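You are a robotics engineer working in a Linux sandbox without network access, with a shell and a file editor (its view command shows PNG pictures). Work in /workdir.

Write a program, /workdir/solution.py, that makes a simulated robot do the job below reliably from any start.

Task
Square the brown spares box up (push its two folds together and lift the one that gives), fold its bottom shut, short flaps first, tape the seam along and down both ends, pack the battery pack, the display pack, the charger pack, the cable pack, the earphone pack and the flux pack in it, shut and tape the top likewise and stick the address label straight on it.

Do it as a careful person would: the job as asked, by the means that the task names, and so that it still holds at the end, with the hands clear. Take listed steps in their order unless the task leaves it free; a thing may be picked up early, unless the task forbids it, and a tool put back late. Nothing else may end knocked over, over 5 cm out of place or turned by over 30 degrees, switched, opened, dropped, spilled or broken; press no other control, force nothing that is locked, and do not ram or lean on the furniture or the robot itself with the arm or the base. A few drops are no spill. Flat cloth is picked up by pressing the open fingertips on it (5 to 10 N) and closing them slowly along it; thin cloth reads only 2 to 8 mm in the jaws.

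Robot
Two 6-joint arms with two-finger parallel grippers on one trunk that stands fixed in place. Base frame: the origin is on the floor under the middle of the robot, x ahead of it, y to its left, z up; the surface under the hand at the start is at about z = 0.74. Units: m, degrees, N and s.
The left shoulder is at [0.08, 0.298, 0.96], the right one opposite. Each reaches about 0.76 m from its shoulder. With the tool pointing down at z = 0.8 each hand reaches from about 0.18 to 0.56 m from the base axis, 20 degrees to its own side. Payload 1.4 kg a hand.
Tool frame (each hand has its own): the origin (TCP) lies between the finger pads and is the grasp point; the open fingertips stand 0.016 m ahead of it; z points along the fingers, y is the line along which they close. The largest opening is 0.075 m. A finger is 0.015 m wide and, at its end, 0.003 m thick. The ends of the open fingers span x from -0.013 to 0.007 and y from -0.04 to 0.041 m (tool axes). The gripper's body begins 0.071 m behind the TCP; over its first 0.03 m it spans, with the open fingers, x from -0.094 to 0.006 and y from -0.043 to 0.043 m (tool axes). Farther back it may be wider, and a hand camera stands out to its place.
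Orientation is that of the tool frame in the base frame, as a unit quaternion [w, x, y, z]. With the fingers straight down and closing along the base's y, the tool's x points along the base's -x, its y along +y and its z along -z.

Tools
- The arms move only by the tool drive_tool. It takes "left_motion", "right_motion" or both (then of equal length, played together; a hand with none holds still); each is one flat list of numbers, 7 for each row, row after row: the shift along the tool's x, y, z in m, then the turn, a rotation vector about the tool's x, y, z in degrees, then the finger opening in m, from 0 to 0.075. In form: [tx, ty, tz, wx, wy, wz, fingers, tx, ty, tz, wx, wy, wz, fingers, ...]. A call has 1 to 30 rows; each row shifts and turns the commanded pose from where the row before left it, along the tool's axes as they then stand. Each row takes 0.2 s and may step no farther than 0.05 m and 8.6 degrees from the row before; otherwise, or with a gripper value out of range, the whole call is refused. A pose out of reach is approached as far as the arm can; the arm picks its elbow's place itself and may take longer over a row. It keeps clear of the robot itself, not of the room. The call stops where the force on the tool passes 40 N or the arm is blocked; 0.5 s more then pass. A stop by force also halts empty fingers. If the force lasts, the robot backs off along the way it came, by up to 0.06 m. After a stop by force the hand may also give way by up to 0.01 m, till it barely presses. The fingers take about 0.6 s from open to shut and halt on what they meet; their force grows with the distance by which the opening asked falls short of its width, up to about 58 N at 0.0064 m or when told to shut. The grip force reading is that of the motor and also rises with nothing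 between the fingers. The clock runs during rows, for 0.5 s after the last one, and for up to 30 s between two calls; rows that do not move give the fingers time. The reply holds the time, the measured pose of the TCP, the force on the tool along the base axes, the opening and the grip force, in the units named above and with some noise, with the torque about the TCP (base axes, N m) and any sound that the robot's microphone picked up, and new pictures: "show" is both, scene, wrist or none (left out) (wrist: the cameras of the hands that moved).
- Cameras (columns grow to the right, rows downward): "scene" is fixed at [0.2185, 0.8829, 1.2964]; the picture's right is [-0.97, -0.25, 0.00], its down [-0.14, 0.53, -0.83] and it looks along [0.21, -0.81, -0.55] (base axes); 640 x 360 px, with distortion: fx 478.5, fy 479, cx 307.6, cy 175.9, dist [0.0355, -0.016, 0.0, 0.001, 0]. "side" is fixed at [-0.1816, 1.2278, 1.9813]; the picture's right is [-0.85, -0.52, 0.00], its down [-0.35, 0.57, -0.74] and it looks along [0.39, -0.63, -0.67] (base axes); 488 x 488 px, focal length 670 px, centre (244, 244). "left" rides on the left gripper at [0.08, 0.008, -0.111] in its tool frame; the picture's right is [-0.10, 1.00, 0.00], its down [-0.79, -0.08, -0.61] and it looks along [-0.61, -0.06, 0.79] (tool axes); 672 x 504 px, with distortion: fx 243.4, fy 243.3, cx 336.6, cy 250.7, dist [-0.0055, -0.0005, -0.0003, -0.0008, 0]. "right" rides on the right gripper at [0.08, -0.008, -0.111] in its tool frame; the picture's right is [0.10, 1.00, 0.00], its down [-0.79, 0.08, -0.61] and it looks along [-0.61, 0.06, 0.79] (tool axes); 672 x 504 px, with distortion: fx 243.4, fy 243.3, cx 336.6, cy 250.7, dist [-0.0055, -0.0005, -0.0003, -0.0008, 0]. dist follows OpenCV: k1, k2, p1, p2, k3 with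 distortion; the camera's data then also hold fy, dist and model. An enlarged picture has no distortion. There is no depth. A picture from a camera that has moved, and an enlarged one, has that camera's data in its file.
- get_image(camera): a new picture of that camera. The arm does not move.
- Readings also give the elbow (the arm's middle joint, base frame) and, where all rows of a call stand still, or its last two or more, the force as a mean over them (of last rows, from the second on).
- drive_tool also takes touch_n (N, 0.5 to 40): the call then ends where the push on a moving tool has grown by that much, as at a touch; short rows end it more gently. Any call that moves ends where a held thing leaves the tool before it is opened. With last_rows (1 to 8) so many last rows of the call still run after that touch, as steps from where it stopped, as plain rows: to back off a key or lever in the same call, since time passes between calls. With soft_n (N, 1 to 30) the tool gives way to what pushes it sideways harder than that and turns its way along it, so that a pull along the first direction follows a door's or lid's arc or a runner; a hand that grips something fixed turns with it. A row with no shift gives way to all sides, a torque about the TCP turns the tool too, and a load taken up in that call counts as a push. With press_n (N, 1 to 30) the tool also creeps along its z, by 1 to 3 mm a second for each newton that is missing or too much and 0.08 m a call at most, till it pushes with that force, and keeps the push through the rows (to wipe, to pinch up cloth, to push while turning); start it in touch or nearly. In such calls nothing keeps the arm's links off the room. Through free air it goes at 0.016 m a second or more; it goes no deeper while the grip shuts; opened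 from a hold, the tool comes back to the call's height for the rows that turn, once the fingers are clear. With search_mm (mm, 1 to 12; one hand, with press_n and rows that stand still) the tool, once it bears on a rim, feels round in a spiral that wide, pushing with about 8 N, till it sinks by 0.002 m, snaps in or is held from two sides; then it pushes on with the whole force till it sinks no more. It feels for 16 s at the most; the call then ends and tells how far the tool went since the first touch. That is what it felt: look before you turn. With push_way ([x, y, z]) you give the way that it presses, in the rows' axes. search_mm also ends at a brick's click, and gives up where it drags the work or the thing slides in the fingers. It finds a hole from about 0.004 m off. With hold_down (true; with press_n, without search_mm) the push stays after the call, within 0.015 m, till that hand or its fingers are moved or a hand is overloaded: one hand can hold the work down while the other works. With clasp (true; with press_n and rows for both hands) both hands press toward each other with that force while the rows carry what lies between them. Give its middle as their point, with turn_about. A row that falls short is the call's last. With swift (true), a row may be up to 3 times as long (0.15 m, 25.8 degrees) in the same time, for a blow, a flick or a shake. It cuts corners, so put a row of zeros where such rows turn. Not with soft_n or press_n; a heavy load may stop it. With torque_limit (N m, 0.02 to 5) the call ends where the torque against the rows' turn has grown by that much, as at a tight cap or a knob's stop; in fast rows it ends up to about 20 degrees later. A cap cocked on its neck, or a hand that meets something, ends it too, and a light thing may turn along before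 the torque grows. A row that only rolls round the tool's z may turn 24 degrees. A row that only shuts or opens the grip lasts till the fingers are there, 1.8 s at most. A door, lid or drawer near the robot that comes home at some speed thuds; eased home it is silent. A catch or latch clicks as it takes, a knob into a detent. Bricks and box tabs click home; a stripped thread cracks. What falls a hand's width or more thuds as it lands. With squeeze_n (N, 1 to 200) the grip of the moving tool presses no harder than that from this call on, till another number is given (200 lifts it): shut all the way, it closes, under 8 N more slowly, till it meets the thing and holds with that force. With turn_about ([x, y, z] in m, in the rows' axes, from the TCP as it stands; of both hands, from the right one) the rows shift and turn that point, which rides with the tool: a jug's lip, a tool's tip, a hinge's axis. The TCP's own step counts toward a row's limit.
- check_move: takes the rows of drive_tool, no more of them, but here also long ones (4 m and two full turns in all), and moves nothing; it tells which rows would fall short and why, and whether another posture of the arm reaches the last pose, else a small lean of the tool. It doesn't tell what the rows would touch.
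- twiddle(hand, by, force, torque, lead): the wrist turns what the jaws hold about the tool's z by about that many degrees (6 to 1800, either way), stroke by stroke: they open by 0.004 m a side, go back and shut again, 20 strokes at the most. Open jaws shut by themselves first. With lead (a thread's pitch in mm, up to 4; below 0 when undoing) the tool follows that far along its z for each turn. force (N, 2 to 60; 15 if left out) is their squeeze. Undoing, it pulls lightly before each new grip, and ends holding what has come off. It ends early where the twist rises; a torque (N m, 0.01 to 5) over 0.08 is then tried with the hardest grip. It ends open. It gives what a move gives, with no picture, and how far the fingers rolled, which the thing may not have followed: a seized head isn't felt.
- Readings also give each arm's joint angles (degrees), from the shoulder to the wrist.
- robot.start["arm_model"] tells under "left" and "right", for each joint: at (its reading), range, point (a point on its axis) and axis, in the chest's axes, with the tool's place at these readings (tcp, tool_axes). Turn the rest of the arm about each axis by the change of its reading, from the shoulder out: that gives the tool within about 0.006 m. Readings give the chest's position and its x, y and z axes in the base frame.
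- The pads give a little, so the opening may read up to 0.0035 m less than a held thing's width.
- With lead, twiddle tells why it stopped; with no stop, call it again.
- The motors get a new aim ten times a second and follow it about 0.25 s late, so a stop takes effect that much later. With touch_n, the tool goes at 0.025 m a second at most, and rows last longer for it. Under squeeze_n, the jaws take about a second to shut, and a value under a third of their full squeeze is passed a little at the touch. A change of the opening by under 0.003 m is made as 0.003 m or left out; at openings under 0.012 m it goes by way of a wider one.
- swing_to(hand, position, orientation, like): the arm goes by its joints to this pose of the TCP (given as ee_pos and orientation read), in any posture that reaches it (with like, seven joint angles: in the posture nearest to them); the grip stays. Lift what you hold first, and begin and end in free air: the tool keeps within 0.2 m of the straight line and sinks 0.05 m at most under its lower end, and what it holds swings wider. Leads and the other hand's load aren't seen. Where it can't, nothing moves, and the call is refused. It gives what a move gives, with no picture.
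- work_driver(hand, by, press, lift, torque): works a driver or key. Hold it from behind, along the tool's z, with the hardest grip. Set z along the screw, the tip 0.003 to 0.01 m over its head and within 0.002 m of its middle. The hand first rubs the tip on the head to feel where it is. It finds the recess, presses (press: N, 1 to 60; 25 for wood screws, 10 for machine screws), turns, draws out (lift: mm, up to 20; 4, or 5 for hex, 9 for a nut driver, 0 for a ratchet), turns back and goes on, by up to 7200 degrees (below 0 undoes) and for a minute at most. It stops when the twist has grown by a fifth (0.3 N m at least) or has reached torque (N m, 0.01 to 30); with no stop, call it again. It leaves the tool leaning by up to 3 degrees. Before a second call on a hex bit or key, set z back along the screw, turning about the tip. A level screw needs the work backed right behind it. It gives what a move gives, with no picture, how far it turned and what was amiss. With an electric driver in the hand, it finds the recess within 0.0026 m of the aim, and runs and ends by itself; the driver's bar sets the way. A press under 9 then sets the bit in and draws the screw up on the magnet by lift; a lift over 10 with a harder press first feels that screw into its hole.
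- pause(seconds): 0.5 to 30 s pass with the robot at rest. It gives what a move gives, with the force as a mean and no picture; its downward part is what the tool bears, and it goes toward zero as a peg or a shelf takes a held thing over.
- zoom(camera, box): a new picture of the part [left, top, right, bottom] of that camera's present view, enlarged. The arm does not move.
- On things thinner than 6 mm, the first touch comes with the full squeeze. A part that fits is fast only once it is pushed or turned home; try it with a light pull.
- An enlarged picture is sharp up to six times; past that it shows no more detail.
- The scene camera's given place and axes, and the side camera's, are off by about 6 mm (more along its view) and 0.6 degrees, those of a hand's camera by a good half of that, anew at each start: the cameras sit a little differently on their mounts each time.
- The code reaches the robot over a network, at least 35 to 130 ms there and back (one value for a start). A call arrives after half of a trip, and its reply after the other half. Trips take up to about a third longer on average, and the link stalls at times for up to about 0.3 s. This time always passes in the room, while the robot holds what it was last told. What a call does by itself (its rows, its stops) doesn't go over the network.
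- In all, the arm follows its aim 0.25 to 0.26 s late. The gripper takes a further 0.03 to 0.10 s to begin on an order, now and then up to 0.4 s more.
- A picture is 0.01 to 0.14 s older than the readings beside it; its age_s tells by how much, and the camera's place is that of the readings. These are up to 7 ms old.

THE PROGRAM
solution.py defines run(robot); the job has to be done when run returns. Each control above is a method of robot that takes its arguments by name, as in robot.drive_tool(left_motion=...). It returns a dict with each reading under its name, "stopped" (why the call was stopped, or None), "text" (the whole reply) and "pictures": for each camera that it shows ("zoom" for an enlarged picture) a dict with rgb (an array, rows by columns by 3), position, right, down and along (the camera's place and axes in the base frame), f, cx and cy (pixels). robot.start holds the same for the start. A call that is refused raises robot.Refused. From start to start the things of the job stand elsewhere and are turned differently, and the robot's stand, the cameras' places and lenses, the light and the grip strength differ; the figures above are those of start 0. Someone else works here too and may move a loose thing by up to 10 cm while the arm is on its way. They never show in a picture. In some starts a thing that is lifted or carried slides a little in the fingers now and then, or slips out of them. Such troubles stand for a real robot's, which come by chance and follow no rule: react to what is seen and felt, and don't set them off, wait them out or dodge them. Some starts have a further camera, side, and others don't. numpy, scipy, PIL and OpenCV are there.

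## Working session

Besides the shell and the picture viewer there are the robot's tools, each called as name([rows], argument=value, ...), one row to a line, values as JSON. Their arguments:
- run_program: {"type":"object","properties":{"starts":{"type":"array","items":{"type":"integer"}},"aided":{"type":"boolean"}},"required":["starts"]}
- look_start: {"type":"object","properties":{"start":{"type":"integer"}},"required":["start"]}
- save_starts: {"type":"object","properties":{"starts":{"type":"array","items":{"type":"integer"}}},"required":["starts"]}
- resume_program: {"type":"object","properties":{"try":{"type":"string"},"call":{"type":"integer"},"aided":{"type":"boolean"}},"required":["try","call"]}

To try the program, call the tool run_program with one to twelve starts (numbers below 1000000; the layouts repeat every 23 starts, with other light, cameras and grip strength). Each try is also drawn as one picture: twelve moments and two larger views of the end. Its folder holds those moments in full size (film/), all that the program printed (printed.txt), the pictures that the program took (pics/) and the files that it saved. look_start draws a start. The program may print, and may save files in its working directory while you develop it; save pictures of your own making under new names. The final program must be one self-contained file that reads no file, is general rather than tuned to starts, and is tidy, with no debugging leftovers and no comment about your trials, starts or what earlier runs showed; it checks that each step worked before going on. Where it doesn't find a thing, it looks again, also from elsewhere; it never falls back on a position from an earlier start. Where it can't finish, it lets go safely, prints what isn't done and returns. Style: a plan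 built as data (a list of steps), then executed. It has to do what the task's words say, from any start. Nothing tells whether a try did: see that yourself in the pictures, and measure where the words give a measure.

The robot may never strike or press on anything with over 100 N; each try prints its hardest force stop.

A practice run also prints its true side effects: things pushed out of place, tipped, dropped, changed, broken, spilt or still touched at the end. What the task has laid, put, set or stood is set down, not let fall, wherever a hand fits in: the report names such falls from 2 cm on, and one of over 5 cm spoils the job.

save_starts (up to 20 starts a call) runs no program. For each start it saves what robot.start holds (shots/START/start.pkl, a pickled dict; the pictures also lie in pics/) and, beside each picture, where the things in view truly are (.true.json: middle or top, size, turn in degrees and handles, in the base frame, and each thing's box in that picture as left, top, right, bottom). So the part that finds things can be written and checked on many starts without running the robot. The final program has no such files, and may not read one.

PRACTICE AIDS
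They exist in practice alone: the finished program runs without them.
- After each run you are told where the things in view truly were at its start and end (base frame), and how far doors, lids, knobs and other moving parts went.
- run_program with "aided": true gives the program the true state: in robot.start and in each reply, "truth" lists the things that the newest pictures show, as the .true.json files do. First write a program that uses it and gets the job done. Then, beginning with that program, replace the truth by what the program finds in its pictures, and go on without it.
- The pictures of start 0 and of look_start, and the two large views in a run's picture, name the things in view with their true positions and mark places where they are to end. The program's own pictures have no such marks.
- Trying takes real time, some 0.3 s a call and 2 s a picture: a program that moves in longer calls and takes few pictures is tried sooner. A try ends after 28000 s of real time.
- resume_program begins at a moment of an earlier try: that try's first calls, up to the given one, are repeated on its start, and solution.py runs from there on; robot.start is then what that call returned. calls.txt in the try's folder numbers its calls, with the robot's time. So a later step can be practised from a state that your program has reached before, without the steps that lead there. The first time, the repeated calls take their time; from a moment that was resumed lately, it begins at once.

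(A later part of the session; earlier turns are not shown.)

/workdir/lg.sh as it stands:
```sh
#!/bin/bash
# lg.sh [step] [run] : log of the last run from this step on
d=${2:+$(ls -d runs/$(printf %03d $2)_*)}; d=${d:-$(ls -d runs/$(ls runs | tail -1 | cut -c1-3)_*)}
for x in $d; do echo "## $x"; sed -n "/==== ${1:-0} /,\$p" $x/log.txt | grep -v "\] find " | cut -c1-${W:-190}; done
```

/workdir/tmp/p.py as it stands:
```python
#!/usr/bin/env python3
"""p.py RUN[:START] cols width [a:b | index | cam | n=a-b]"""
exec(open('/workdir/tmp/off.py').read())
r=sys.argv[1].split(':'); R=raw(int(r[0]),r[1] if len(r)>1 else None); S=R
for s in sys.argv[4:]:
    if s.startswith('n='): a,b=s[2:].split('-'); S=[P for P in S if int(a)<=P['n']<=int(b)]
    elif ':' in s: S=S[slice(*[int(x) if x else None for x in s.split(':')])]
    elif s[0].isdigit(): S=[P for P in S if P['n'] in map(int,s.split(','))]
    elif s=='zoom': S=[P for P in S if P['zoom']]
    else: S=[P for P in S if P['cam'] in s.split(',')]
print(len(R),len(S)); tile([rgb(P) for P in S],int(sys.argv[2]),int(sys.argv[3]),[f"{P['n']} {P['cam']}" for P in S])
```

```bash
cd /workdir && W=210 ./lg.sh 9 | grep -v "\] close\|\] grip \|lifted\|standing\|down r\|\] 0.0\|low way\|DROPPED\|side \|glide\|press\|GUN" | sed "s/'name': 'red tape gun', //; s/'size': [^]]*], //" | head -50; python3 tmp/p.py 96 4 320 zoom 0:8 2>&1 | tail -1
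```

```text
## runs/096_start25
[431] ==== 9 drops  clock 535.4
[436] gun [0.5309 -0.389 76.87] 0 ((0.527 -0.382 0.769) 77 0)
[436] carry [0.488 -0.352 50] (-1 -24 -0.01 0.005)
[455] gun [0.4864 -0.3488 48.19] 0 ((0.482 -0.344 0.769) 48 0)
[455] FLIP
[455] butt -1 0.035 -12 8.246
[460] leaf [0.496 -0.36 -150]
[467] hung 0.0218 {'centre': [0.44, -0.414, 0.929], 'yaw': 4.0, 'tilt': 80, 'foot_top_z': [0.763, 1.094], 'handles': [[0.428, -0.427, 1.022]], 'n': 467}
[470] laid 0.0218 {'centre': [0.664, -0.226, 0.774], 'yaw': 26.0, 'tilt': 5, 'foot_top_z': [0.733, 0.815], 'handles': [[0.588, -0.282, 0.78]], 'n': 470}
[480] gun [0.6681 -0.2286 24.16] 0 ((0.664 -0.224 0.769) 24 0)
[480] carry [0.488 -0.352 50] (-1 24 -0.01 0.005)
[499] gun [0.485 -0.3579 49.98] 0 ((0.481 -0.353 0.769) 50 0)
[499] carry [0.488 -0.352 75] (-1 0 -0.01 0.005)
[518] gun [0.4915 -0.355 73.66] 0 ((0.487 -0.349 0.769) 74 0)
[518] FLIP
[518] butt -1 0.035 -24 5.37
[523] leaf [0.52 -0.368 -150]
[530] hung 0.0218 {'centre': [0.475, -0.439, 0.906], 'yaw': 46.0, 'tilt': 77, 'foot_top_z': [0.743, 1.07], 'handles': [[0.474, -0.461, 0.999]], 'n': 530}
[533] laid 0.0222 {'centre': [0.679, -0.237, 0.772], 'yaw': 28.0, 'tilt': 7, 'foot_top_z': [0.734, 0.81], 'handles': [[0.604, -0.296, 0.774]], 'n': 533}
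[543] gun [0.6833 -0.245 26.66] 0 ((0.68 -0.24 0.769) 27 0)
[543] carry [0.488 -0.352 50] (-1 24 -0.01 0.005)
[545] REACH right take_gun move 6 7 -8 [0 71 28 60 80 -25]
[547] REACH right take_gun move 1 2 -5 [0 75 28 56 80 -25]
[548] REACH right take_gun move 0 4 -1 [0 76 29 55 80 -25]
[550] REACH right take_gun move 1 2 -5 [0 75 28 56 80 -25]
[562] gun [0.4892 -0.36 49.79] 0 ((0.485 -0.355 0.769) 50 0)
[562] carry [0.488 -0.352 100] (-1 0 -0.01 0.005)
[582] gun [0.491 -0.3556 99.02] 0 ((0.486 -0.349 0.769) 99 0)
[582] FLIP
[582] butt -1 0.035 -24 10.81
[587] leaf [0.512 -0.344 -150]
[593] hung 0.0218 {'centre': [0.505, -0.431, 0.909], 'yaw': 90.0, 'tilt': 74, 'foot_top_z': [0.75, 1.068], 'handles': [[0.522, -0.454, 0.999]], 'n': 593}
[596] laid 0.0218 {'centre': [0.689, -0.208, 0.772], 'yaw': 27.0, 'tilt': 7, 'foot_top_z': [0.736, 0.808], 'handles': [[0.614, -0.266, 0.774]], 'n': 596}
[606] gun [0.6945 -0.216 25.35] 0 ((0.691 -0.212 0.769) 25 0)
[606] carry [0.488 -0.352 50] (-1 24 -0.01 0.005)
[608] REACH right take_gun move 6 7 -17 [3 71 28 59 81 -20]
[610] REACH right take_gun move 1 2 -13 [3 75 28 55 81 -21]
[611] REACH right take_gun move 3 4 -9 [3 79 28 51 81 -21]
[613] REACH right take_gun move 1 2 -13 [3 75 28 56 81 -21]
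[629] gun [0.493 -0.353 49.36] 0 ((0.49 -0.348 0.769) 49 0)
[635] gun [0.4938 -0.3535 49.53] 0 ((0.49 -0.348 0.769) 49 0)
[657] low T: c=[0.4407 -0.0215 0.864] front=[0.397, -0.085, 0.864] yaw=-32.0 tilt=90 th=[87.4] FB=51 KB=52 LB=94 RB=93
[745] TEXT (heard: snap)
[773] done T: c=[0.4435 -0.02268 0.864] front=[0.401, -0.087, 0.864] yaw=-31.0 tilt=90 th=[87.5] FB=90 KB=90 LB=94 RB=93 cpu 13.09
66 8
```

```bash
cd /workdir && ls && wc -l prog/*.py && cat build.py && cat prog/z_plan.py && cat prog/dev.py
```

```text
build.py
ev.sh
exp
lg.sh
mk.py
mk.sh
pics
prog
runs
shots
solution.py
src
st.sh
start0
tmp
   370 prog/a_arm.py
   378 prog/b_see.py
   134 prog/c_job.py
   180 prog/d_packs.py
   124 prog/dev.py
   296 prog/e_square.py
   138 prog/f_flaps.py
   213 prog/g_gun.py
   207 prog/h_tape.py
   126 prog/i_pack.py
   130 prog/j_label.py
    55 prog/z_plan.py
  2351 total
#!/usr/bin/env python3
"""build.py [-r RUN START STEP] [-l LAST] [extra.py]"""
import sys,glob
a=sys.argv[1:]; res=None; last=999; extra=''
while a:
    if a[0]=='-r':
        d=f'runs/{int(a[1]):03d}_start{a[2]}'; k,n,res=[l.split() for l in open(d+'/state.txt') if l.split()[0]==a[3]][-1]; print('try',d[5:],'call',n); a=a[4:]
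    elif a[0]=='-c':
        import pickle,zlib,base64
        S=pickle.loads(zlib.decompress(base64.b64decode(res))); f=open(d+'/shots.pkl','rb'); P=pickle.load(f)
        while P['n']!=int(a[1]): P=pickle.load(f)
        S.update(arms=[P['arms']['left'],P['arms']['right']],n=P['n']); res=base64.b64encode(zlib.compress(pickle.dumps(S))).decode(); a=a[2:]
    elif a[0]=='-l': last=int(a[1]); a=a[2:]
    else: extra+=open(a[0]).read(); a=a[1:]
src=''.join(open(f).read() for f in sorted(glob.glob('prog/?_*.py')))
open('solution.py','w').write(src+extra+f'\nRESUME={res!r}\nLAST={last}\n'+open('prog/dev.py').read())
compile(open('solution.py').read(),'solution.py','exec')


PLAN = [
    ('find the box', calibrate),
    ('find the other things', survey),
    ('move the packs out of the way', make_room),
    ('square the box up', square_up),
    ('stand it bottom up', stand_up),
    ('fold the short bottom flaps', fold_short_flaps),
    ('lay the tape gun ready', turn_gun),
    ('turn the box for taping', shove, *FOR_TAPE),
    ('fold the long bottom flaps', fold_long_flaps),
    ('tape the bottom', tape),
    ('turn the box over', turn_over),
    ('stand it for packing', set_for_packing),
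    ('pack the battery pack', put_in, 'battery', 0.063, 1, 0.004),
    ('pack the display pack', put_in, 'display', -0.004, 1, 0),
    ('pack the charger pack', put_in, 'charger', -0.004, -1, 0),
    ('pack the cable pack', put_in, 'cable', -0.004, 1, 0.024),
    ('pack the earphone pack', put_in, 'earphone', 0.063, -1, 0.004),
    ('pack the flux pack', put_in, 'flux', -0.004, -1, 0.036),
    ('turn the box for its short flaps', shove, *CROSSWISE),
    ('fold the short top flaps', fold_short_flaps),
    ('turn the box for taping', shove, *FOR_TAPE),
    ('fold the long top flaps', fold_long_flaps),
    ('tape the top', tape),
    ('turn the box for the label', shove, *FOR_LABEL),
    ('put the tape gun back', return_gun),
    ('stick the label on', stick_label),
    ('smooth the label down', smooth_label),
]


def give_up(job):
    """Sets down whatever is held and takes both hands clear."""
    if job.grip:
        lay_gun(job, job.berth)
    if job.carried:
        set_down(job, *job.carried)
    for arm in job.arms:
        job.body.grip(arm, OPEN, squeeze_n=200)
    job.park(*job.arms)


def run(robot):
    job = Job(robot)
    for number, (name, step, *arguments) in enumerate(PLAN):
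        try:
            step(job, *arguments)
        except (Trouble, robot.Refused) as trouble:
            print(f'Could not {name}: {trouble}.')
            print('Not done: ' + '; '.join(entry[0] for entry in PLAN[number:]) + '.')
            give_up(job)
            return
    print('The box is packed, taped and labelled.')


# ======== development only
import pickle, json, base64, zlib, traceback, time
np.set_printoptions(suppress=True, precision=4, linewidth=220)
DEV = dict(n=0, T={}, job=None)
def fmt(a):
    if isinstance(a, (float, np.floating)): return f'{a:.4g}'
    if isinstance(a, (tuple, list)): return '(' + ' '.join(map(fmt, a)) + ')'
    if isinstance(a, np.ndarray): return '[' + ' '.join(fmt(x) for x in a) + ']'
    return str(a)
def log(*a):
    with open('log.txt', 'a') as f: f.write(f"[{DEV['n']}] " + ' '.join(map(fmt, a)) + '\n')
def note(r):
    for t in r.get('truth') or []: DEV['T'][t['name'].replace('brown spares ', '')] = dict(t, n=DEV['n'])
def state(fresh=4):
    T = {k: v for k, v in DEV['T'].items() if v['n'] > DEV['n'] - fresh}; t = T.get('box', {})
    N = {k.replace('back', 'kack'): v['now'] for k, v in T.items() if 'now' in v}
    th = [v if 'kack' not in k else round(180 - v, 1) for k, v in N.items() if 'wall' in k]
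    c = ''
    if t and t['tilt'] > 80:
        o = [vec(*T[k]['centre']) for k in ('box left wall', 'box back wall', 'box right wall') if k in T]; f = vec(*t['centre']); v = cross(Z, heading(t['yaw']))
        if o and th: s = np.sign((o[0] - f) @ v); c = f + 0.077 * v * s + 0.075 * cos(th[0]) * heading(t['yaw'])
    return f"T: c={fmt(c)} front={t.get('centre')} yaw={t.get('yaw')} tilt={t.get('tilt')} th={th[:1]} " + ' '.join(f"{''.join(w[0] for w in k.split()[1:3]).upper()}={v:.0f}" for k, v in sorted(N.items()) if 'flap' in k and abs(v) > 2)
def peek(tag='', cams=('scene', 'side')):
    if not DEV['T']: return
    b = DEV['job'].body
    for c in cams:
        if c in DEV['cams']: b.call('get_image', camera=c)
    log(tag, state(len(cams)))
def rep(tag, *arms):
    for a in arms or DEV['job'].arms:
        log(tag, a.name[0], 'tip', a.at().round(3), 'e', ((a.at() - a.goal().place) * 1000).round(), 'F', DEV['job'].body.reply[a.name + '_force'], 'g', a.width)
def zoom(p, half=0.15, cam='scene'):
    P = DEV['cams'].get(cam)
    if P is None: return
    hh, w = (360, 640) if cam == 'scene' else (488, 488)
    d = np.array(p) - P['position']; z = d @ P['along']; u = P['cx'] + P['f'] * (d @ P['right']) / z; v = P['cy'] + P['f'] * (d @ P['down']) / z
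    a = min(max(P['f'] * half / z, w / 12), w / 2 - 1); b = a * hh / w; u = np.clip(u, a, w - a); v = np.clip(v, b, hh - b)
    DEV['job'].body.call('zoom', camera=cam, box=[int(u - a), int(v - b), int(u + a), int(v + b)])
_call = Body.call
def call(self, control, **a):
    DEV['n'] += 1; r = _call(self, control, **a); note(r)
    if control != 'zoom':
        ex = [l for l in r['text'].split('\n') if not l.startswith(('left', 'right', 'chest', 'clock', 'taken', 'stops so far', 'heard: rip'))]
        ex = [l for l in ex if not (l.startswith('hardest') and l in DEV.setdefault('seen', set()))]; DEV.setdefault('seen', set()).update(ex)
        if ex: log('TEXT', ex)
    for c, P in (r.get('pictures') or {}).items():
        P = dict(P, cam=a.get('camera', c), zoom=control == 'zoom', n=DEV['n'], truth=r.get('truth'), arms={m.name: {k: v for k, v in m.__dict__.items()} for m in self.arms})
        P['jpg'] = cv2.imencode('.png', P.pop('rgb'), [cv2.IMWRITE_PNG_COMPRESSION, 1])[1]
        with open('shots.pkl', 'ab') as f: pickle.dump(P, f)
    return r
Body.call = call
_play = Body.play
def play(self, paths):
    for arm, path in paths.items():
        m = [arm.inverse(g.place, g.axes, g.point)[1] for g in path]
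        if min(m) < -0.5: log('REACH', arm.name, traceback.extract_stack()[-3].name, traceback.extract_stack()[-2].name, int(np.argmin(m)), len(m), round(min(m)), arm.solve(path[int(np.argmin(m))]).round())
    return _play(self, paths)
Body.play = play
def plain(x):
    if isinstance(x, Arm): return ('ARM', x.name)
    if isinstance(x, tuple) and hasattr(x, '_fields'): return ('NT', type(x).__name__, [plain(y) for y in x])
    if isinstance(x, dict): return {k: plain(v) for k, v in x.items()}
    if isinstance(x, list): return [plain(v) for v in x]
    if hasattr(x, '__dict__') and type(x).__name__ in globals(): return ('OBJ', type(x).__name__, plain(x.__dict__))
    return x
def rich(x, job):
    if isinstance(x, tuple) and x and isinstance(x[0], str):
        if x[0] == 'ARM': return getattr(job, x[1])
        if x[0] == 'NT': return globals()[x[1]](*[rich(y, job) for y in x[2]])
        if x[0] == 'OBJ': o = object.__new__(globals()[x[1]]); o.__dict__.update(rich(x[2], job)); return o
    if isinstance(x, dict): return {k: rich(v, job) for k, v in x.items()}
    if isinstance(x, list): return [rich(v, job) for v in x]
    return x
def checkpoint(job, k):
    S = dict(k=k, n=DEV['n'], T=DEV['T'], cams=DEV['cams'], arms=[a.__dict__ for a in job.arms], reply={k: v for k, v in job.body.reply.items() if k not in ('pictures', 'truth', 'arm_model')},
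             job=plain({k: v for k, v in job.__dict__.items() if k not in ('body', 'left', 'right', 'arms', 'stock', 'survey')}))
    with open('state.txt', 'a') as f: f.write(f"{k} {DEV['n']} {base64.b64encode(zlib.compress(pickle.dumps(S))).decode()}\n")
_Job = Job.__init__
def init(job, robot):
    S = RESUME and pickle.loads(zlib.decompress(base64.b64decode(RESUME)))
    if S: robot.start.update(S['reply'])
    _Job(job, robot); DEV['job'] = job; DEV['first'] = 0
    if S:
        for a, d in zip(job.arms, S['arms']): a.__dict__.update(d)
        job.__dict__.update(rich(S['job'], job)); DEV.update(n=S['n'], T=S['T'], cams=S['cams'], first=S['k'])
    else:
        DEV['cams'] = {c: {k: v for k, v in P.items() if k != 'rgb'} for c, P in robot.start['pictures'].items() if c in ('scene', 'side')}; note(robot.start)
Job.__init__ = init
def watched(k, name, step):
    def go(job, *a):
        if k < DEV['first'] or k >= LAST: return
        checkpoint(job, k); log(f'==== {k} {name}  clock', job.body.reply['clock']); t = time.process_time()
        try: out = step(job, *a)
        except Trouble as e: log('TROUBLE', e); peek(); raise
        except Exception as e: log(traceback.format_exc()[-700:]); raise Trouble('CRASH ' + repr(e))
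        log('done', state(), 'cpu', time.process_time() - t)
        if k + 1 == min(LAST, len(PLAN)): checkpoint(job, k + 1)
        return out
    return go
PLAN[:] = [(s[0], watched(k, s[0], s[1]), *s[2:]) for k, s in enumerate(PLAN)]
_run = run
def run(robot):
    try: _run(robot)
    except Trouble as e: print('TROUBLE', e)
def gunrep(r):
    if not DEV['T']: return
    job = DEV['job']; job.body.call('get_image', camera='side' if 'side' in DEV['cams'] else 'scene'); t = DEV['T']['red tape gun']
    if t['n'] < DEV['n']: job.body.call('get_image', camera='right'); t = DEV['T']['red tape gun']
    A, o = in_hand(job.grip); B = np.column_stack([r.u, r.v, Z]); bx = DEV['T']['box']
    w = heading(bx['yaw'] + 90); shift = level(vec(*bx['centre']) + 0.077 * w * np.sign((r.middle - bx['centre']) @ w) - r.middle, 0)
    e = [((vec(*p) - shift - job.right.at(o + A @ q)) @ B * 1000).round() for p, q in ((t['centre'], vec(0, 0, 0.029)), (t['handles'][0], vec(-0.094, -0.018, 0.029)))]
    log('GUN', 'centre', e[0], 'handle', e[1], 'roller~', (e[0] + 1.5 * (e[0] - e[1])).round(), 'box shift', (shift @ B * 1000).round()[:2], bx['yaw'], bx['tilt'], DEV['n'] - bx['n'])
def packrep(job):
    if not DEV['T']: return
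    m, u, v = rim(job); job.look({job.left: patch(-0.05, 0.05, -0.05, 0.05, 0) + level(m, 0.77)}, floor=1.0)
    for name in PACKS:
        t = DEV['T'].get(name + ' pack')
        if t and name not in job.packs: log('  IN', name, ((vec(*t['centre']) - level(m, 0.744)) @ np.column_stack([u, v, Z]) * 1000).round(), 'yaw', wrap(t['yaw'] - job.box[2], 180), 'tilt', t['tilt'], 'age', DEV['n'] - t['n'])
def labrep(tag):
    if not DEV['T']: return
    job = DEV['job']; zoom(job.right.at() if tag in ('shut', 'after') else rim(job)[0] + 0.02 * Z, 0.12); t = DEV['T']['address label']; m, u, v = rim(job, 0.003)
    log('LAB', tag, ((vec(*t['centre']) - m) @ np.column_stack([u, v, Z]) * 1000).round(), 'yaw', wrap(t['yaw'] + 90 - job.box[2], 180), 'tilt', t['tilt'], 'age', DEV['n'] - t['n'], 'F', job.body.reply['right_force'])
```

```bash
cd /workdir && cat prog/g_gun.py && cat exp/drop.py
```

```text
# ---------------------------------------------------------------- handling the tape gun

HANDLE, ROLLER, BUTT, GUN_WEIGHT = vec(-0.05, -0.019, 0.02), vec(0.1415, -0.0505, 0.029), vec(-0.149, -0.019, 0.029), 4.2
Grip = namedtuple('Grip', 'way tilt slide depth', defaults=(0, 0, 0))
Grip.__doc__ = 'How the handle lies in the hand; way is 1 with the camera over the roll, -1 with it over the butt.'
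TURNING, TAPING = Grip(-1, 0, -0.01, 0.005), Grip(1, 8)
CARRYING = [TURNING, TAPING] + [TURNING._replace(way=way, tilt=tilt) for tilt in (-12, 12, -24, 24) for way in (-1, 1)]


def in_hand(grip):
    """The gun's axes and origin in the tool's frame."""
    axes = frame(sin(grip.tilt) * X - cos(grip.tilt) * Z, grip.way * X).T
    return axes, -axes @ (HANDLE + vec(grip.slide, 0, grip.depth))


def gun_goal(grip, place, axes, point):
    """The goal that brings a point of the gun to a place, with the gun turned to these axes."""
    own, origin = in_hand(grip)
    return Goal(place, axes @ own.T, None, None, origin + own @ point)


def gun_lying(grip, pose):
    axes = rotation(pose[2] * Z)
    return gun_goal(grip, level(pose, TABLE) + axes @ HANDLE, axes, HANDLE)


def holds_gun(job):
    return 0.016 < job.right.width < 0.028


def bear(job, grip):
    """Allows for the gun's weight and size in the right hand, or for none."""
    job.grip, job.right.load, job.right.bulk = grip, None, HULL
    if grip:
        axes, origin = in_hand(grip)
        job.right.load, job.right.bulk = (GUN_WEIGHT, origin + axes @ vec(0.035, 0, 0.029)), np.vstack([HULL, origin + np.concatenate(GUN_OUTLINE) @ axes.T])


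def check_grip(job):
    """Measures from the hub of the roll how the gun lies in the hand now. False if it has slid too far for taping."""
    view, (place, axes) = job.picture(job.right), job.right.chain(job.right.angles)[2:]

    def hub(tilt, slide, depth, aside):
        own, origin = in_hand(Grip(1, tilt, slide, depth))
        return [place + (origin + (GUN_SHAPE[1] + aside * Y) @ own.T) @ axes.T]

    for slip in (0, 1, 2, -1):
        guess = vec(*job.grip[1:], 0) + slip * vec(13, 0, 0.007, 0)
        fit = align([view], hub, guess, (10, 0.01, 0.002, 0.002), scarlet, (60, 40, 22, 14, 8, 5, 3, 3))
        log('grip', fit.values, fit.share, fit.count, job.right.width)
        if holds_gun(job) and fit.share > 0.5:
            bear(job, Grip(1, *fit.values[:3]))
            return abs(job.grip.tilt - TAPING.tilt) < 9 and abs(job.grip.slide) < 0.012
    return False


def locate_gun(job):
    """Finds the gun, and turns it back if it has fallen on its wrong side."""
    for _ in range(5):
        job.gun, kind = job.sight(job.right, [GUN_SHAPE, UPTURNED_GUN], scarlet, job.gun, range(-180, 180, 8), GRID[..., 0] > 0)
        log('gun', job.gun, kind, DEV['T'] and (DEV['T']['red tape gun']['centre'], DEV['T']['red tape gun']['yaw'], DEV['T']['red tape gun']['tilt']))
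        if kind == 0:
            return job.gun
        leaf_gun_over(job)
    raise Trouble('the tape gun does not lie flat')


def gun_margin(job, grip, pose):
    return min(job.right.margin(raised(gun_lying(grip, pose), height), job.wall) for height in (0, 0.06, 0.12))


def take_gun(job, grip, height):
    """Lifts the gun by its handle from where it was last seen. False if it is not held."""
    body, arm = job.body, job.right
    goal = gun_lying(grip, job.gun)._replace(opening=0.05)
    if job.hover({arm: goal}) and body.move({arm: raised(goal, 0.07)}):
        fit = align([job.picture(arm)], lambda *pose: placed(GUN_SHAPE, *pose), job.gun, (0.01, 0.01, 2), scarlet)
        log('close', fit[:4])
        if fit.share > 0.45 and norm((fit.values - job.gun)[:2]) < 0.012:
            goal = gun_lying(grip, fit.values)._replace(opening=0.05)
            if body.move({arm: raised(goal, 0.035)}) and body.move({arm: goal}, 0.01) and body.grip(arm, 0, squeeze_n=200) and holds_gun(job):
                rep('grip', arm)
                bear(job, grip)
                body.move({arm: raised(goal, height)._replace(opening=0)}, 0.02)
                rep('lifted', arm)
                if holds_gun(job):
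                    return True
    bear(job, None)
    body.grip(arm, 0.05)
    job.rise(arm)
    return False


def lay_gun(job, pose):
    """Lays the held gun on the table, keeping it low if the way is free. False if it slipped out."""
    body, arm, goal = job.body, job.right, gun_lying(job.grip if job.grip in CARRYING else TAPING, pose)
    low = arm.solve(raised(goal, 0.035))
    swept = footprint(arm.hull(np.linspace(arm.wanted, low, 12)))
    free = arm.at()[2] < 0.82 and not (swept & (footprint(job.box_outline(), 0.01) | (job.fixed & (job.depth > 0)))).any()
    log('low way', free)
    if holds_gun(job) and free:
        body.swing({arm: low}, TABLE + 0.02)
    elif holds_gun(job) and job.hover({arm: goal}):
        body.move({arm: raised(goal, 0.1)})
    for height, step in ((0.035, 0.02), (0.003, 0.008)):
        if holds_gun(job):
            body.move({arm: raised(goal, height)}, step)
            rep(height, arm)
    laid = holds_gun(job)
    job.gun = pose if laid else vec(*arm.at(in_hand(job.grip)[1])[:2], pose[2])
    bear(job, None)
    body.move({arm: arm.goal()}, rows=3)
    rep('down', arm)
    body.grip(arm, 0.045)
    body.move({arm: raised(arm.goal(), 0.06 * laid)}, 0.02)
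    job.rise(arm)
    return laid


def gun_places(job, yaws):
    """Poses for the gun that are clear of the box's places, the roomiest and nearest first."""
    boxes = [placed(tube(90, [0] * 8), *site(job, *pose)) for pose in (FOR_TAPE, CROSSWISE, FOR_LABEL, for_packing(job))]
    room, sleeve = distance_to(footprint(sum(boxes, []), 0.012) | (job.fixed & (job.depth > 0))), distance_to(footprint(boxes[0]))
    outline = np.concatenate([patch(-0.15, -0.04, -0.048, 0.012), patch(0, 0.148, -0.055, -0.015), disc(0.039, 0.0075, 0.048, 0, 0)[:24]])
    places, choices = GRID[25:130:2, 35:160:2].reshape(-1, 3), []
    for yaw in yaws:
        gap = sample(room, cells(places[:, None] + outline @ rotation(-yaw * Z))).min(1)
        support = sample(job.depth.astype(np.float32), cells(places[:, None] + 0.03 * heading(yaw)))[:, 0]
        wrist = sample(sleeve, cells(places[:, None] + rotation(yaw * Z) @ (HANDLE - 0.07 * X)))[:, 0]
        cost = np.linalg.norm(places - level(job.gun, 0), axis=1) + abs(yaw) / 1000
        cost -= 20 * np.minimum(gap, 0.035) + 20 * np.minimum(support, 0.07) + 8 * np.minimum(wrist, 0.115)
        choices += [(cost[k], *places[k, :2], yaw) for k in np.flatnonzero((gap > 0.008) & (support > 0.045))]
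    return np.reshape(sorted(choices), (-1, 4))[:, 1:]


def gun_berth(job):
    """A pose for the gun in which the hand can take it either way round."""
    for pose in gun_places(job, [*range(-130, -25, 10), *range(40, 135, 10)]):
        if all(gun_margin(job, grip, pose) > 9 for grip in (TAPING, TURNING)):
            return pose
    raise Trouble('there is no room to turn the tape gun')


def take_butt(job, butt, along, force):
    """Takes the fallen gun near the end of its handle. Tells the way round and how far from the end, or None."""
    body, arm, grasps = job.body, job.right, {}
    for inset, tilt, way in product((0.035, 0.058), (0, -12, 12, -24, 24), (1, -1)):
        place = butt + inset * along - 0.015 * Z
        grasps[way, inset, tilt] = Goal(place, arm.lean(place, sin(tilt) * along - cos(tilt) * Z, way * along, 3, 0.4), 0.05)
    (way, inset, _), goal = max(grasps.items(), key=lambda grasp: min(arm.margin(grasp[1], job.wall), 3))
    log('butt', way, inset, _, arm.margin(goal, job.wall))
    if arm.margin(goal, job.wall) < -6:
        raise Trouble('the tape gun has fallen out of reach')
    down = job.hover({arm: goal}) and body.move({arm: raised(goal, 0.05)}) and body.move({arm: goal}, 0.01)
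    return (way, inset) if down and body.grip(arm, 0, squeeze_n=force) and arm.width > 0.016 else None


def leaf_gun_over(job):
    """Raises the upturned gun by its butt, held so lightly that it swings, and lays it down the other way from its nose on."""
    body, arm = job.body, job.right
    held = take_butt(job, placed([BUTT * (1, -1, 0.7)], *job.gun)[0], heading(job.gun[2]), 16)

    def propped(pose, pitch):
        place = placed([vec(ROLLER[0], BUTT[1], 0.01) + (ROLLER[0] - BUTT[0] - held[1]) * (sin(pitch) * Z - cos(pitch) * X)], *pose)[0]
        return Goal(place, arm.lean(place + 0.03 * Z, -Z, -held[0] * heading(pose[2]), 4, 0.3), 0)

    def suits(pose):
        return (all(arm.margin(raised(propped(pose, pitch), 0.03), job.wall) > 3 for pitch in (90, 45, 0))
                and job.depth[cell_of(propped(pose, 90).place)] > 0.04 and any(gun_margin(job, grip, pose) > 5 for grip in CARRYING))

    pose = held and next(filter(suits, gun_places(job, range(-180, 180, 30))[::7]), None)
    log('leaf', pose)
    if pose is not None:
        top = raised(propped(pose, 90), 0.03)
        for height in np.linspace(TABLE, top.place[2], 4)[1:]:
            body.rise(arm, height=height)
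        zoom(arm.at() - 0.15 * Z, 0.3); log('hung', arm.width, DEV['T'] and DEV['T']['red tape gun'])
        if holds_gun(job) and body.swing({arm: arm.solve(top)}, top.place[2] - 0.01):
            body.play({arm: [propped(pose, pitch) for pitch in np.linspace(90, 0, 28)]})
        zoom(level(pose, 0.8), 0.3); log('laid', arm.width, DEV['T'] and DEV['T']['red tape gun'])
        job.gun = pose if holds_gun(job) else vec(*arm.at()[:2], pose[2])
    body.grip(arm, 0.045, squeeze_n=200)
    job.rise(arm)


def lies_at(pose, other):
    return norm((pose - other)[:2]) < 0.02 and abs(wrap(pose[2] - other[2])) < 12


def move_gun(job, pose):
    """Lays the gun at this pose, by way of its berth if no one grip reaches there."""
    laid = False
    for _ in range(8):
        if lies_at(locate_gun(job), pose) and laid:
            return
        ways = product([pose] if lies_at(job.gun, job.berth) else [pose, job.berth], CARRYING)
        end, grip = max(ways, key=lambda way: min(gun_margin(job, way[1], job.gun), gun_margin(job, way[1], way[0]), 1))
        log('carry', end, grip)
        laid = take_gun(job, grip, 0.038) and lay_gun(job, end)
    raise Trouble('the tape gun does not get to its place')


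def turn_gun(job):
    """Lays the gun so that the hand can take it the way round that taping needs."""
    job.home, job.berth = locate_gun(job), gun_berth(job)
    log('berth', job.berth)
    move_gun(job, job.berth)


def return_gun(job):
    move_gun(job, job.home)


def drops(job):
    for k in range(3):
        move_gun(job, job.berth + vec(0, 0, 25 * k))
        job.gun = job.gun - 0.038 * heading(job.gun[2] + 90)
        log('FLIP')
        leaf_gun_over(job)
    move_gun(job, job.berth)
    tape(job)


PLAN[9] = ('drops', drops)
```

```bash
cd /workdir && cat prog/a_arm.py
```

```text
"""Sets up the brown spares box, packs it, tapes it shut and labels it.

The job is the list PLAN at the end of this file. All places are measured with the two hand
cameras, by fitting the outlines of known shapes. Units are metres, degrees and newtons.
"""
from collections import namedtuple
from functools import partial
from itertools import product

import cv2
import numpy as np
from scipy.spatial.transform import Rotation

# ---------------------------------------------------------------- geometry

X, Y, Z = np.eye(3)
FLAT = X + Y
TABLE = 0.74


class Trouble(Exception):
    """A step did not work."""


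def vec(*numbers):
    return np.array(numbers, float)


def norm(v):
    return float(np.linalg.norm(v))


def unit(v):
    return np.asarray(v, float) / norm(v)


def cross(a, b):
    return vec(a[1] * b[2] - a[2] * b[1], a[2] * b[0] - a[0] * b[2], a[0] * b[1] - a[1] * b[0])


def sin(angle):
    return np.sin(np.radians(angle))


def cos(angle):
    return np.cos(np.radians(angle))


def atan(y, x):
    return np.degrees(np.arctan2(y, x))


def wrap(angle, period=360):
    return (angle + period / 2) % period - period / 2


def heading(yaw):
    return vec(cos(yaw), sin(yaw), 0)


def yaw_of(v):
    return atan(v[1], v[0])


def level(point, z):
    return vec(point[0], point[1], z)


def rotation(turn):
    turn = np.radians(turn)
    return cv2.Rodrigues(turn)[0] if turn.ndim == 1 else Rotation.from_rotvec(turn).as_matrix()


def turn_of(matrix):
    return np.degrees(Rotation.from_matrix(matrix).as_rotvec())


def frame(z, x):
    """The orientation with this z axis whose x axis is nearest to x."""
    z = unit(z)
    x = unit(x - z * (x @ z))
    return np.column_stack([x, cross(z, x), z])


# ---------------------------------------------------------------- the arms

LOW = vec(-148, -88, 2, -88, 2, -118)
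HIGH = vec(173, 118, 175, 88, 178, 118)
REST = vec(0, 0, 90, 0, 90, 0)
LINKS = np.array([(0.02, 0, 0), (0, 0, 0.264), (0.245, 0, 0.06), (0.074, 0, 0), (0, 0, 0), (0.1663, 0, -0.044)])
FRICTION = vec(0.24, 0.95, 0.76, 1.06, 1.0, 0.71)
STIFFNESS = np.radians(vec(80, 80, 80, 10, 10, 10))
# How far off the joints' zeros, the camera's turn and shift, and the shoulder's turn and shift may be.
DOUBT = vec(0.6, 0.6, 0.7, 2.5, 2.5, 3, 0.4, 0.4, 0.3, 0.004, 0.0025, 0.005, 0.5, 0.7, 0.1, 0.008, 0.005, 0.004)
TIP = vec(0, 0, 0.016)
OPEN = 0.075
HULL = np.array([TIP, (0.105, 0, -0.11), (-0.094, 0.045, -0.06), (-0.094, -0.045, -0.06), (0, 0.06, -0.06), (0, -0.06, -0.06)])
CLEAR, LOW_CLEAR = 0.955, 0.855
DECK = vec(-1, -0.435, 0), vec(0.165, 0.435, 0.865)
HOUSING = np.array([*product((0.08, 0.105), (-0.018, 0.018), (-0.138, -0.108)), *product((-0.094, 0.007), (-0.043, 0.043), (-0.087, -0.06))])

Goal = namedtuple('Goal', 'place axes opening force point', defaults=(None, None, TIP))
Goal.__doc__ = 'Where a point of the tool is to be, with the tool axes, the opening and the force that it exerts.'


class Arm:
    """One arm: its kinematics, its calibration and what it was last told."""

    def __init__(self, name, side):
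        self.name, self.side = name, side
        self.shoulder = vec(0.06, 0.3 * side, 0.96)
        self.errors, self.doubt, self.stand = np.zeros(len(DOUBT)), np.diag(DOUBT), np.eye(3)
        self.reading = self.sent = self.wanted = None
        self.opening = self.width = OPEN
        self.load, self.bulk, self.cast = None, HULL, np.zeros(3)

    def ideal(self):
        return Arm(self.name, self.side)

    def correct(self, change, doubt):
        self.errors, self.doubt = self.errors + change, doubt
        self.stand, self.shoulder = rotation(self.errors[12:15]), self.shoulder + change[15:]

    def chain(self, angles):
        """The joints' places and axes, the TCP and the tool axes."""
        s = -self.side
        place, axes, points, lines = self.shoulder, self.stand, [], []
        for axis, angle, link in zip((s * Z, Y, Y, Y, -s * Z, s * X), (angles - REST).T, LINKS):
            points.append(place)
            lines.append(axes @ axis)
            axes = axes @ rotation(np.multiply.outer(angle, axis))
            place = place + axes @ link
        return points, lines, place, axes @ np.column_stack([-Z, Y, X])

    def forward(self, angles, point=TIP):
        place, axes = self.chain(angles)[2:]
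        return place + axes @ point, axes

    def inverse(self, place, axes, point=TIP):
        """Joint angles, and the least margin to a limit (below zero: out of reach)."""
        s = -self.side
        axes = self.stand.T @ axes
        wrist = (place - self.shoulder) @ self.stand - axes @ (point + vec(0.044, 0, 0.1663))
        out = unit(wrist * FLAT)
        across, z = cross(Z, out), axes[:, 2]
        pitch, yaw = atan(-z[2], z @ out), np.degrees(np.arcsin(np.clip(z @ across, -1, 1)))
        r, h = wrist @ out - 0.02 - 0.074 * cos(pitch), wrist[2] + 0.074 * sin(pitch)
        upper, fore = 0.264, np.hypot(0.245, 0.06)
        spare = upper + fore - 0.005 - np.hypot(r, h)
        span = np.clip(np.hypot(r, h), 0.03, upper + fore - 0.004)
        lift = 90 - atan(h, r) - np.degrees(np.arccos((upper ** 2 + span ** 2 - fore ** 2) / (2 * upper * span)))
        elbow = 180 + atan(0.06, 0.245) - np.degrees(np.arccos((upper ** 2 + fore ** 2 - span ** 2) / (2 * upper * fore)))
        up = cross(out * cos(pitch) - Z * sin(pitch), across)
        roll = atan(-axes[:, 0] @ cross(z, up), -axes[:, 0] @ up)
        angles = vec(s * yaw_of(out), lift, elbow, wrap(pitch - lift - elbow + 90), 90 - s * yaw, s * roll)
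        read = angles - self.errors[:6]
        return angles, min((read - LOW).min(), (HIGH - read).min(), spare * 1000)

    def solve(self, goal):
        return self.inverse(goal.place, goal.axes, goal.point)[0]

    def margin(self, goal, wall=-1.0):
        """The degrees to a joint's limit or the millimetres to spare from the robot's trunk and the wall, whichever are fewest."""
        angles, margin = self.inverse(goal.place, goal.axes, goal.point)
        joints, _, place, axes = self.ideal().chain(angles - self.errors[:6])
        links = np.linspace(joints[2:5], [*joints[3:5], place + axes @ vec(-0.044, 0, -0.1)], 5).reshape(-1, 3)
        housing = place + HOUSING @ axes.T
        gaps = [np.linalg.norm(housing - joints[1], axis=1) - 0.07]
        for points, radius in ((links, 0.05), (housing, 0.018)):
            deck, pole = np.maximum(DECK[0] - points, points - DECK[1]).max(1), np.hypot(*points.T[:2]) - 0.09
            gaps += [deck - radius, pole - radius, points[:, 1] - wall - radius]
        return min(margin, 1000 * np.concatenate(gaps).min())

    def lean(self, place, z, x, margin=8, most=1.0):
        """Tool axes near z and x, leant as little as lets the arm reach the place: outward, or back if it is near."""
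        out, choices = (place - self.shoulder) * FLAT, []
        for k, way in product(np.arange(0, most, 0.04), (unit(out), -X)[:1 + (norm(out) < 0.45)]):
            axes = frame(unit(z) + k * way, x)
            choices.append((self.margin(Goal(place, axes)) - k, axes))
            if choices[-1][0] + k >= margin:
                return axes
        return max(choices, key=lambda choice: choice[0])[1]

    def jacobian(self, angles, point):
        points, lines, place, axes = self.chain(angles)
        return np.cross(lines, place + axes @ point - points)

    def force_for(self, shift, point=TIP):
        """The force that would move this point of the tool by that much against the soft joints."""
        lever = self.jacobian(self.wanted, point)
        return np.linalg.solve(np.radians(lever.T / STIFFNESS @ lever), shift)

    @property
    def angles(self):
        return self.reading + self.errors[:6]

    @property
    def axes(self):
        return self.forward(self.angles)[1]

    def at(self, point=TIP):
        return self.forward(self.angles, point)[0]

    def goal(self, point=TIP):
        return Goal(*self.forward(self.wanted, point), self.opening, None, point)

    def hull(self, angles):
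        place, axes = self.chain(angles)[2:]
        return place[..., None, :] + self.bulk @ np.swapaxes(axes, -1, -2)

    def arc(self, start, end, rows, floor):
        """Joint angles from start to end, with the shoulder raised where the hand would sink below the floor."""
        path, (first, last) = np.linspace(start, end, rows + 1), self.hull(np.array([start, end]))[..., 2].min(1)
        for k, row in enumerate(path):
            while self.hull(row)[:, 2].min() < min(floor, first + 0.02 * k, last + 0.02 * (rows - k)) - 0.002 and row[1] > -60:
                row[1] -= 0.5
        return [*path[1:], end]


class Body:
    """Both arms, driven in joint angles with allowance for friction, load and the wanted force."""

    def __init__(self, robot):
        self.robot = robot
        self.left, self.right = self.arms = Arm('left', 1), Arm('right', -1)
        self.reply = None
        self.take(robot.start)
        self.settle()

    def take(self, reply):
        self.reply = reply
        for arm in self.arms:
            w, *xyz = reply[arm.name + '_orientation']
            posed = arm.ideal().inverse(vec(*reply[arm.name + '_ee_pos']), Rotation.from_quat(xyz + [w]).as_matrix(), 0 * TIP)[0]
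            joints = np.delete(vec(*reply[arm.name + '_joint angles']), 2)
            arm.reading = joints + np.clip(posed - joints, -0.3, 0.3) / 2
            arm.width = reply[arm.name + '_grip_width']

    def settle(self):
        """After a stop the robot's command is the measured pose."""
        for arm in self.arms:
            arm.sent, arm.wanted = arm.reading, arm.angles

    def call(self, control, **arguments):
        reply = getattr(self.robot, control)(**arguments)
        if 'left_ee_pos' in reply:
            self.take(reply)
        return reply

    def heard(self, sound):
        return any(line.startswith('heard') and sound in line for line in self.reply['text'].split('\n'))

    def pause(self, seconds):
        self.call('pause', seconds=seconds)

    def anchor(self, arm):
        """Sends the command once as a pose, so that the rows that follow count from a known one."""
        place, axes = arm.ideal().chain(arm.sent)[2:]
        *xyz, w = Rotation.from_matrix(axes).as_quat().tolist()
        try:
            self.call('swing_to', hand=arm.name, position=place.tolist(), orientation=[w] + xyz,
                      like=np.insert(arm.sent, 2, 0).tolist())
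        except self.robot.Refused:
            pass

    def send(self, plans, **options):
        """Plays lists of (motor angles, opening), one for each arm. False if the robot stopped."""
        rows, stops = {arm: [] for arm in plans}, {arm: [arm.sent] for arm in plans}
        for stage in zip(*plans.values()):
            parts = 1
            for arm, (angles, _) in zip(plans, stage):
                (p, a), (q, b) = arm.chain(stops[arm][-1])[2:], arm.chain(angles)[2:]
                parts = max(parts, int(norm(q - p) / 0.043) + 1, int(norm(turn_of(a.T @ b)) / 7.6) + 1)
            for arm, (angles, opening) in zip(plans, stage):
                for step in np.linspace(stops[arm][-1], angles, parts + 1)[1:]:
                    (p, a), (q, b) = arm.chain(stops[arm][-1])[2:], arm.chain(step)[2:]
                    rows[arm].append([*(a.T @ (q - p)), *turn_of(a.T @ b), opening])
                    stops[arm].append(step)
        count = len(next(iter(rows.values())))
        for first in range(0, count, 30):
            last = min(first + 30, count)
            for arm in plans:
                options[arm.name + '_motion'] = np.ravel(rows[arm][first:last]).tolist()
                arm.sent, arm.opening = stops[arm][last], rows[arm][last - 1][6]
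            if self.call('drive_tool', **options)['stopped']:
                self.settle()
                return False
        return True

    def drive(self, paths):
        """Plays lists of (true joint angles, goal or None), one for each arm."""
        plans = {}
        for arm, path in paths.items():
            at, lead, opening, plans[arm] = arm.angles, np.zeros(6), arm.opening, []
            for angles, goal in path:
                moving = np.abs(angles - at) > 0.08
                lead, at = np.where(moving, FRICTION * np.sign(angles - at), lead), np.where(moving, angles, at)
                motors = angles + lead - arm.errors[:6]
                if arm.load:
                    motors += arm.jacobian(angles, arm.load[1]) @ (arm.load[0] * Z) / STIFFNESS
                if goal and goal.force is not None:
                    motors += arm.jacobian(angles, goal.point) @ goal.force / STIFFNESS
                if goal and goal.opening is not None:
                    opening = float(np.clip(goal.opening, 0, OPEN))
                plans[arm].append((np.clip(motors, LOW + 0.3, HIGH - 0.3), opening))
            arm.wanted = path[-1][0]
        return self.send(plans)

    def play(self, paths):
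        """Plays lists of goals, one row for each goal."""
        return self.drive({arm: [(arm.solve(goal), goal) for goal in path] for arm, path in paths.items()})

    def move(self, goals, step=0.03, rows=1):
        """Goes straight to the goals."""
        starts = {arm: arm.goal(goal.point) for arm, goal in goals.items()}
        turns = {arm: turn_of(starts[arm].axes.T @ goal.axes) for arm, goal in goals.items()}
        for arm, goal in goals.items():
            rows = max(rows, int(norm(goal.place - starts[arm].place) / step) + 1, int(norm(turns[arm]) / 7) + 1)
        return self.play({arm: [goal._replace(place=starts[arm].place * (1 - k) + goal.place * k,
                                              axes=starts[arm].axes @ rotation(turns[arm] * k))
                                for k in np.linspace(0, 1, rows + 1)[1:]] for arm, goal in goals.items()})

    def reach(self, arm, goal, step=0.012):
        """Goes straight to the goal and makes up for what friction leaves. Tells how far off the hand stays."""
        aim = goal.place
        for _ in range(3):
            going = self.move({arm: goal._replace(place=aim)}, step, 2)
            miss = arm.at(goal.point) - goal.place
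            if not going or not 0.0025 < norm(miss) < 0.014:
                break
            aim = aim - 0.5 * miss
        return norm(miss)

    def swing(self, targets, floor=CLEAR):
        """Goes by the joints to these angles, keeping the hands above the floor between the ends."""
        rows = max(int(np.abs(angles - arm.wanted).max() / 6) + 2 for arm, angles in targets.items())
        return self.drive({arm: [(row, None) for row in arm.arc(arm.wanted, angles, rows, floor)] for arm, angles in targets.items()})

    def rise(self, *arms, height=CLEAR + 0.01):
        """Lifts the hands straight up, out of everything on the table."""
        paths = {}
        for arm in arms:
            place, axes = arm.forward(arm.wanted)
            if arm.hull(arm.wanted)[:, 2].min() < height - 0.012:
                places = np.linspace(place, level(place, max(height, place[2] + 0.01)), 8)[1:]
                paths[arm] = [Goal(p, arm.lean(p, axes[:, 2], axes[:, 0], 2)) for p in places]
        done = not paths or self.play(paths)
        for arm in arms:
            if done and np.abs(arm.sent - arm.reading).max() > 2.2:
                self.anchor(arm)
        return done

    def hover(self, goals, height=CLEAR + 0.01):
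        """Brings the hands over their goals, clear of everything on the table."""
        self.rise(*goals, height=height)
        targets = {}
        for arm, goal in goals.items():
            over = level(goal.place + goal.axes @ (TIP - goal.point), max(height, goal.place[2]))
            targets[arm] = arm.inverse(over, arm.lean(over, goal.axes[:, 2], goal.axes[:, 0]))[0]
            if goal.opening is not None:
                arm.opening = goal.opening
        done = self.swing(targets, height - 0.01)
        for arm in goals if done else ():
            self.anchor(arm)
        return done

    def grip(self, arm, opening, **options):
        return self.send({arm: [(arm.sent, float(np.clip(opening, 0, OPEN)))] * 2}, **options)
```

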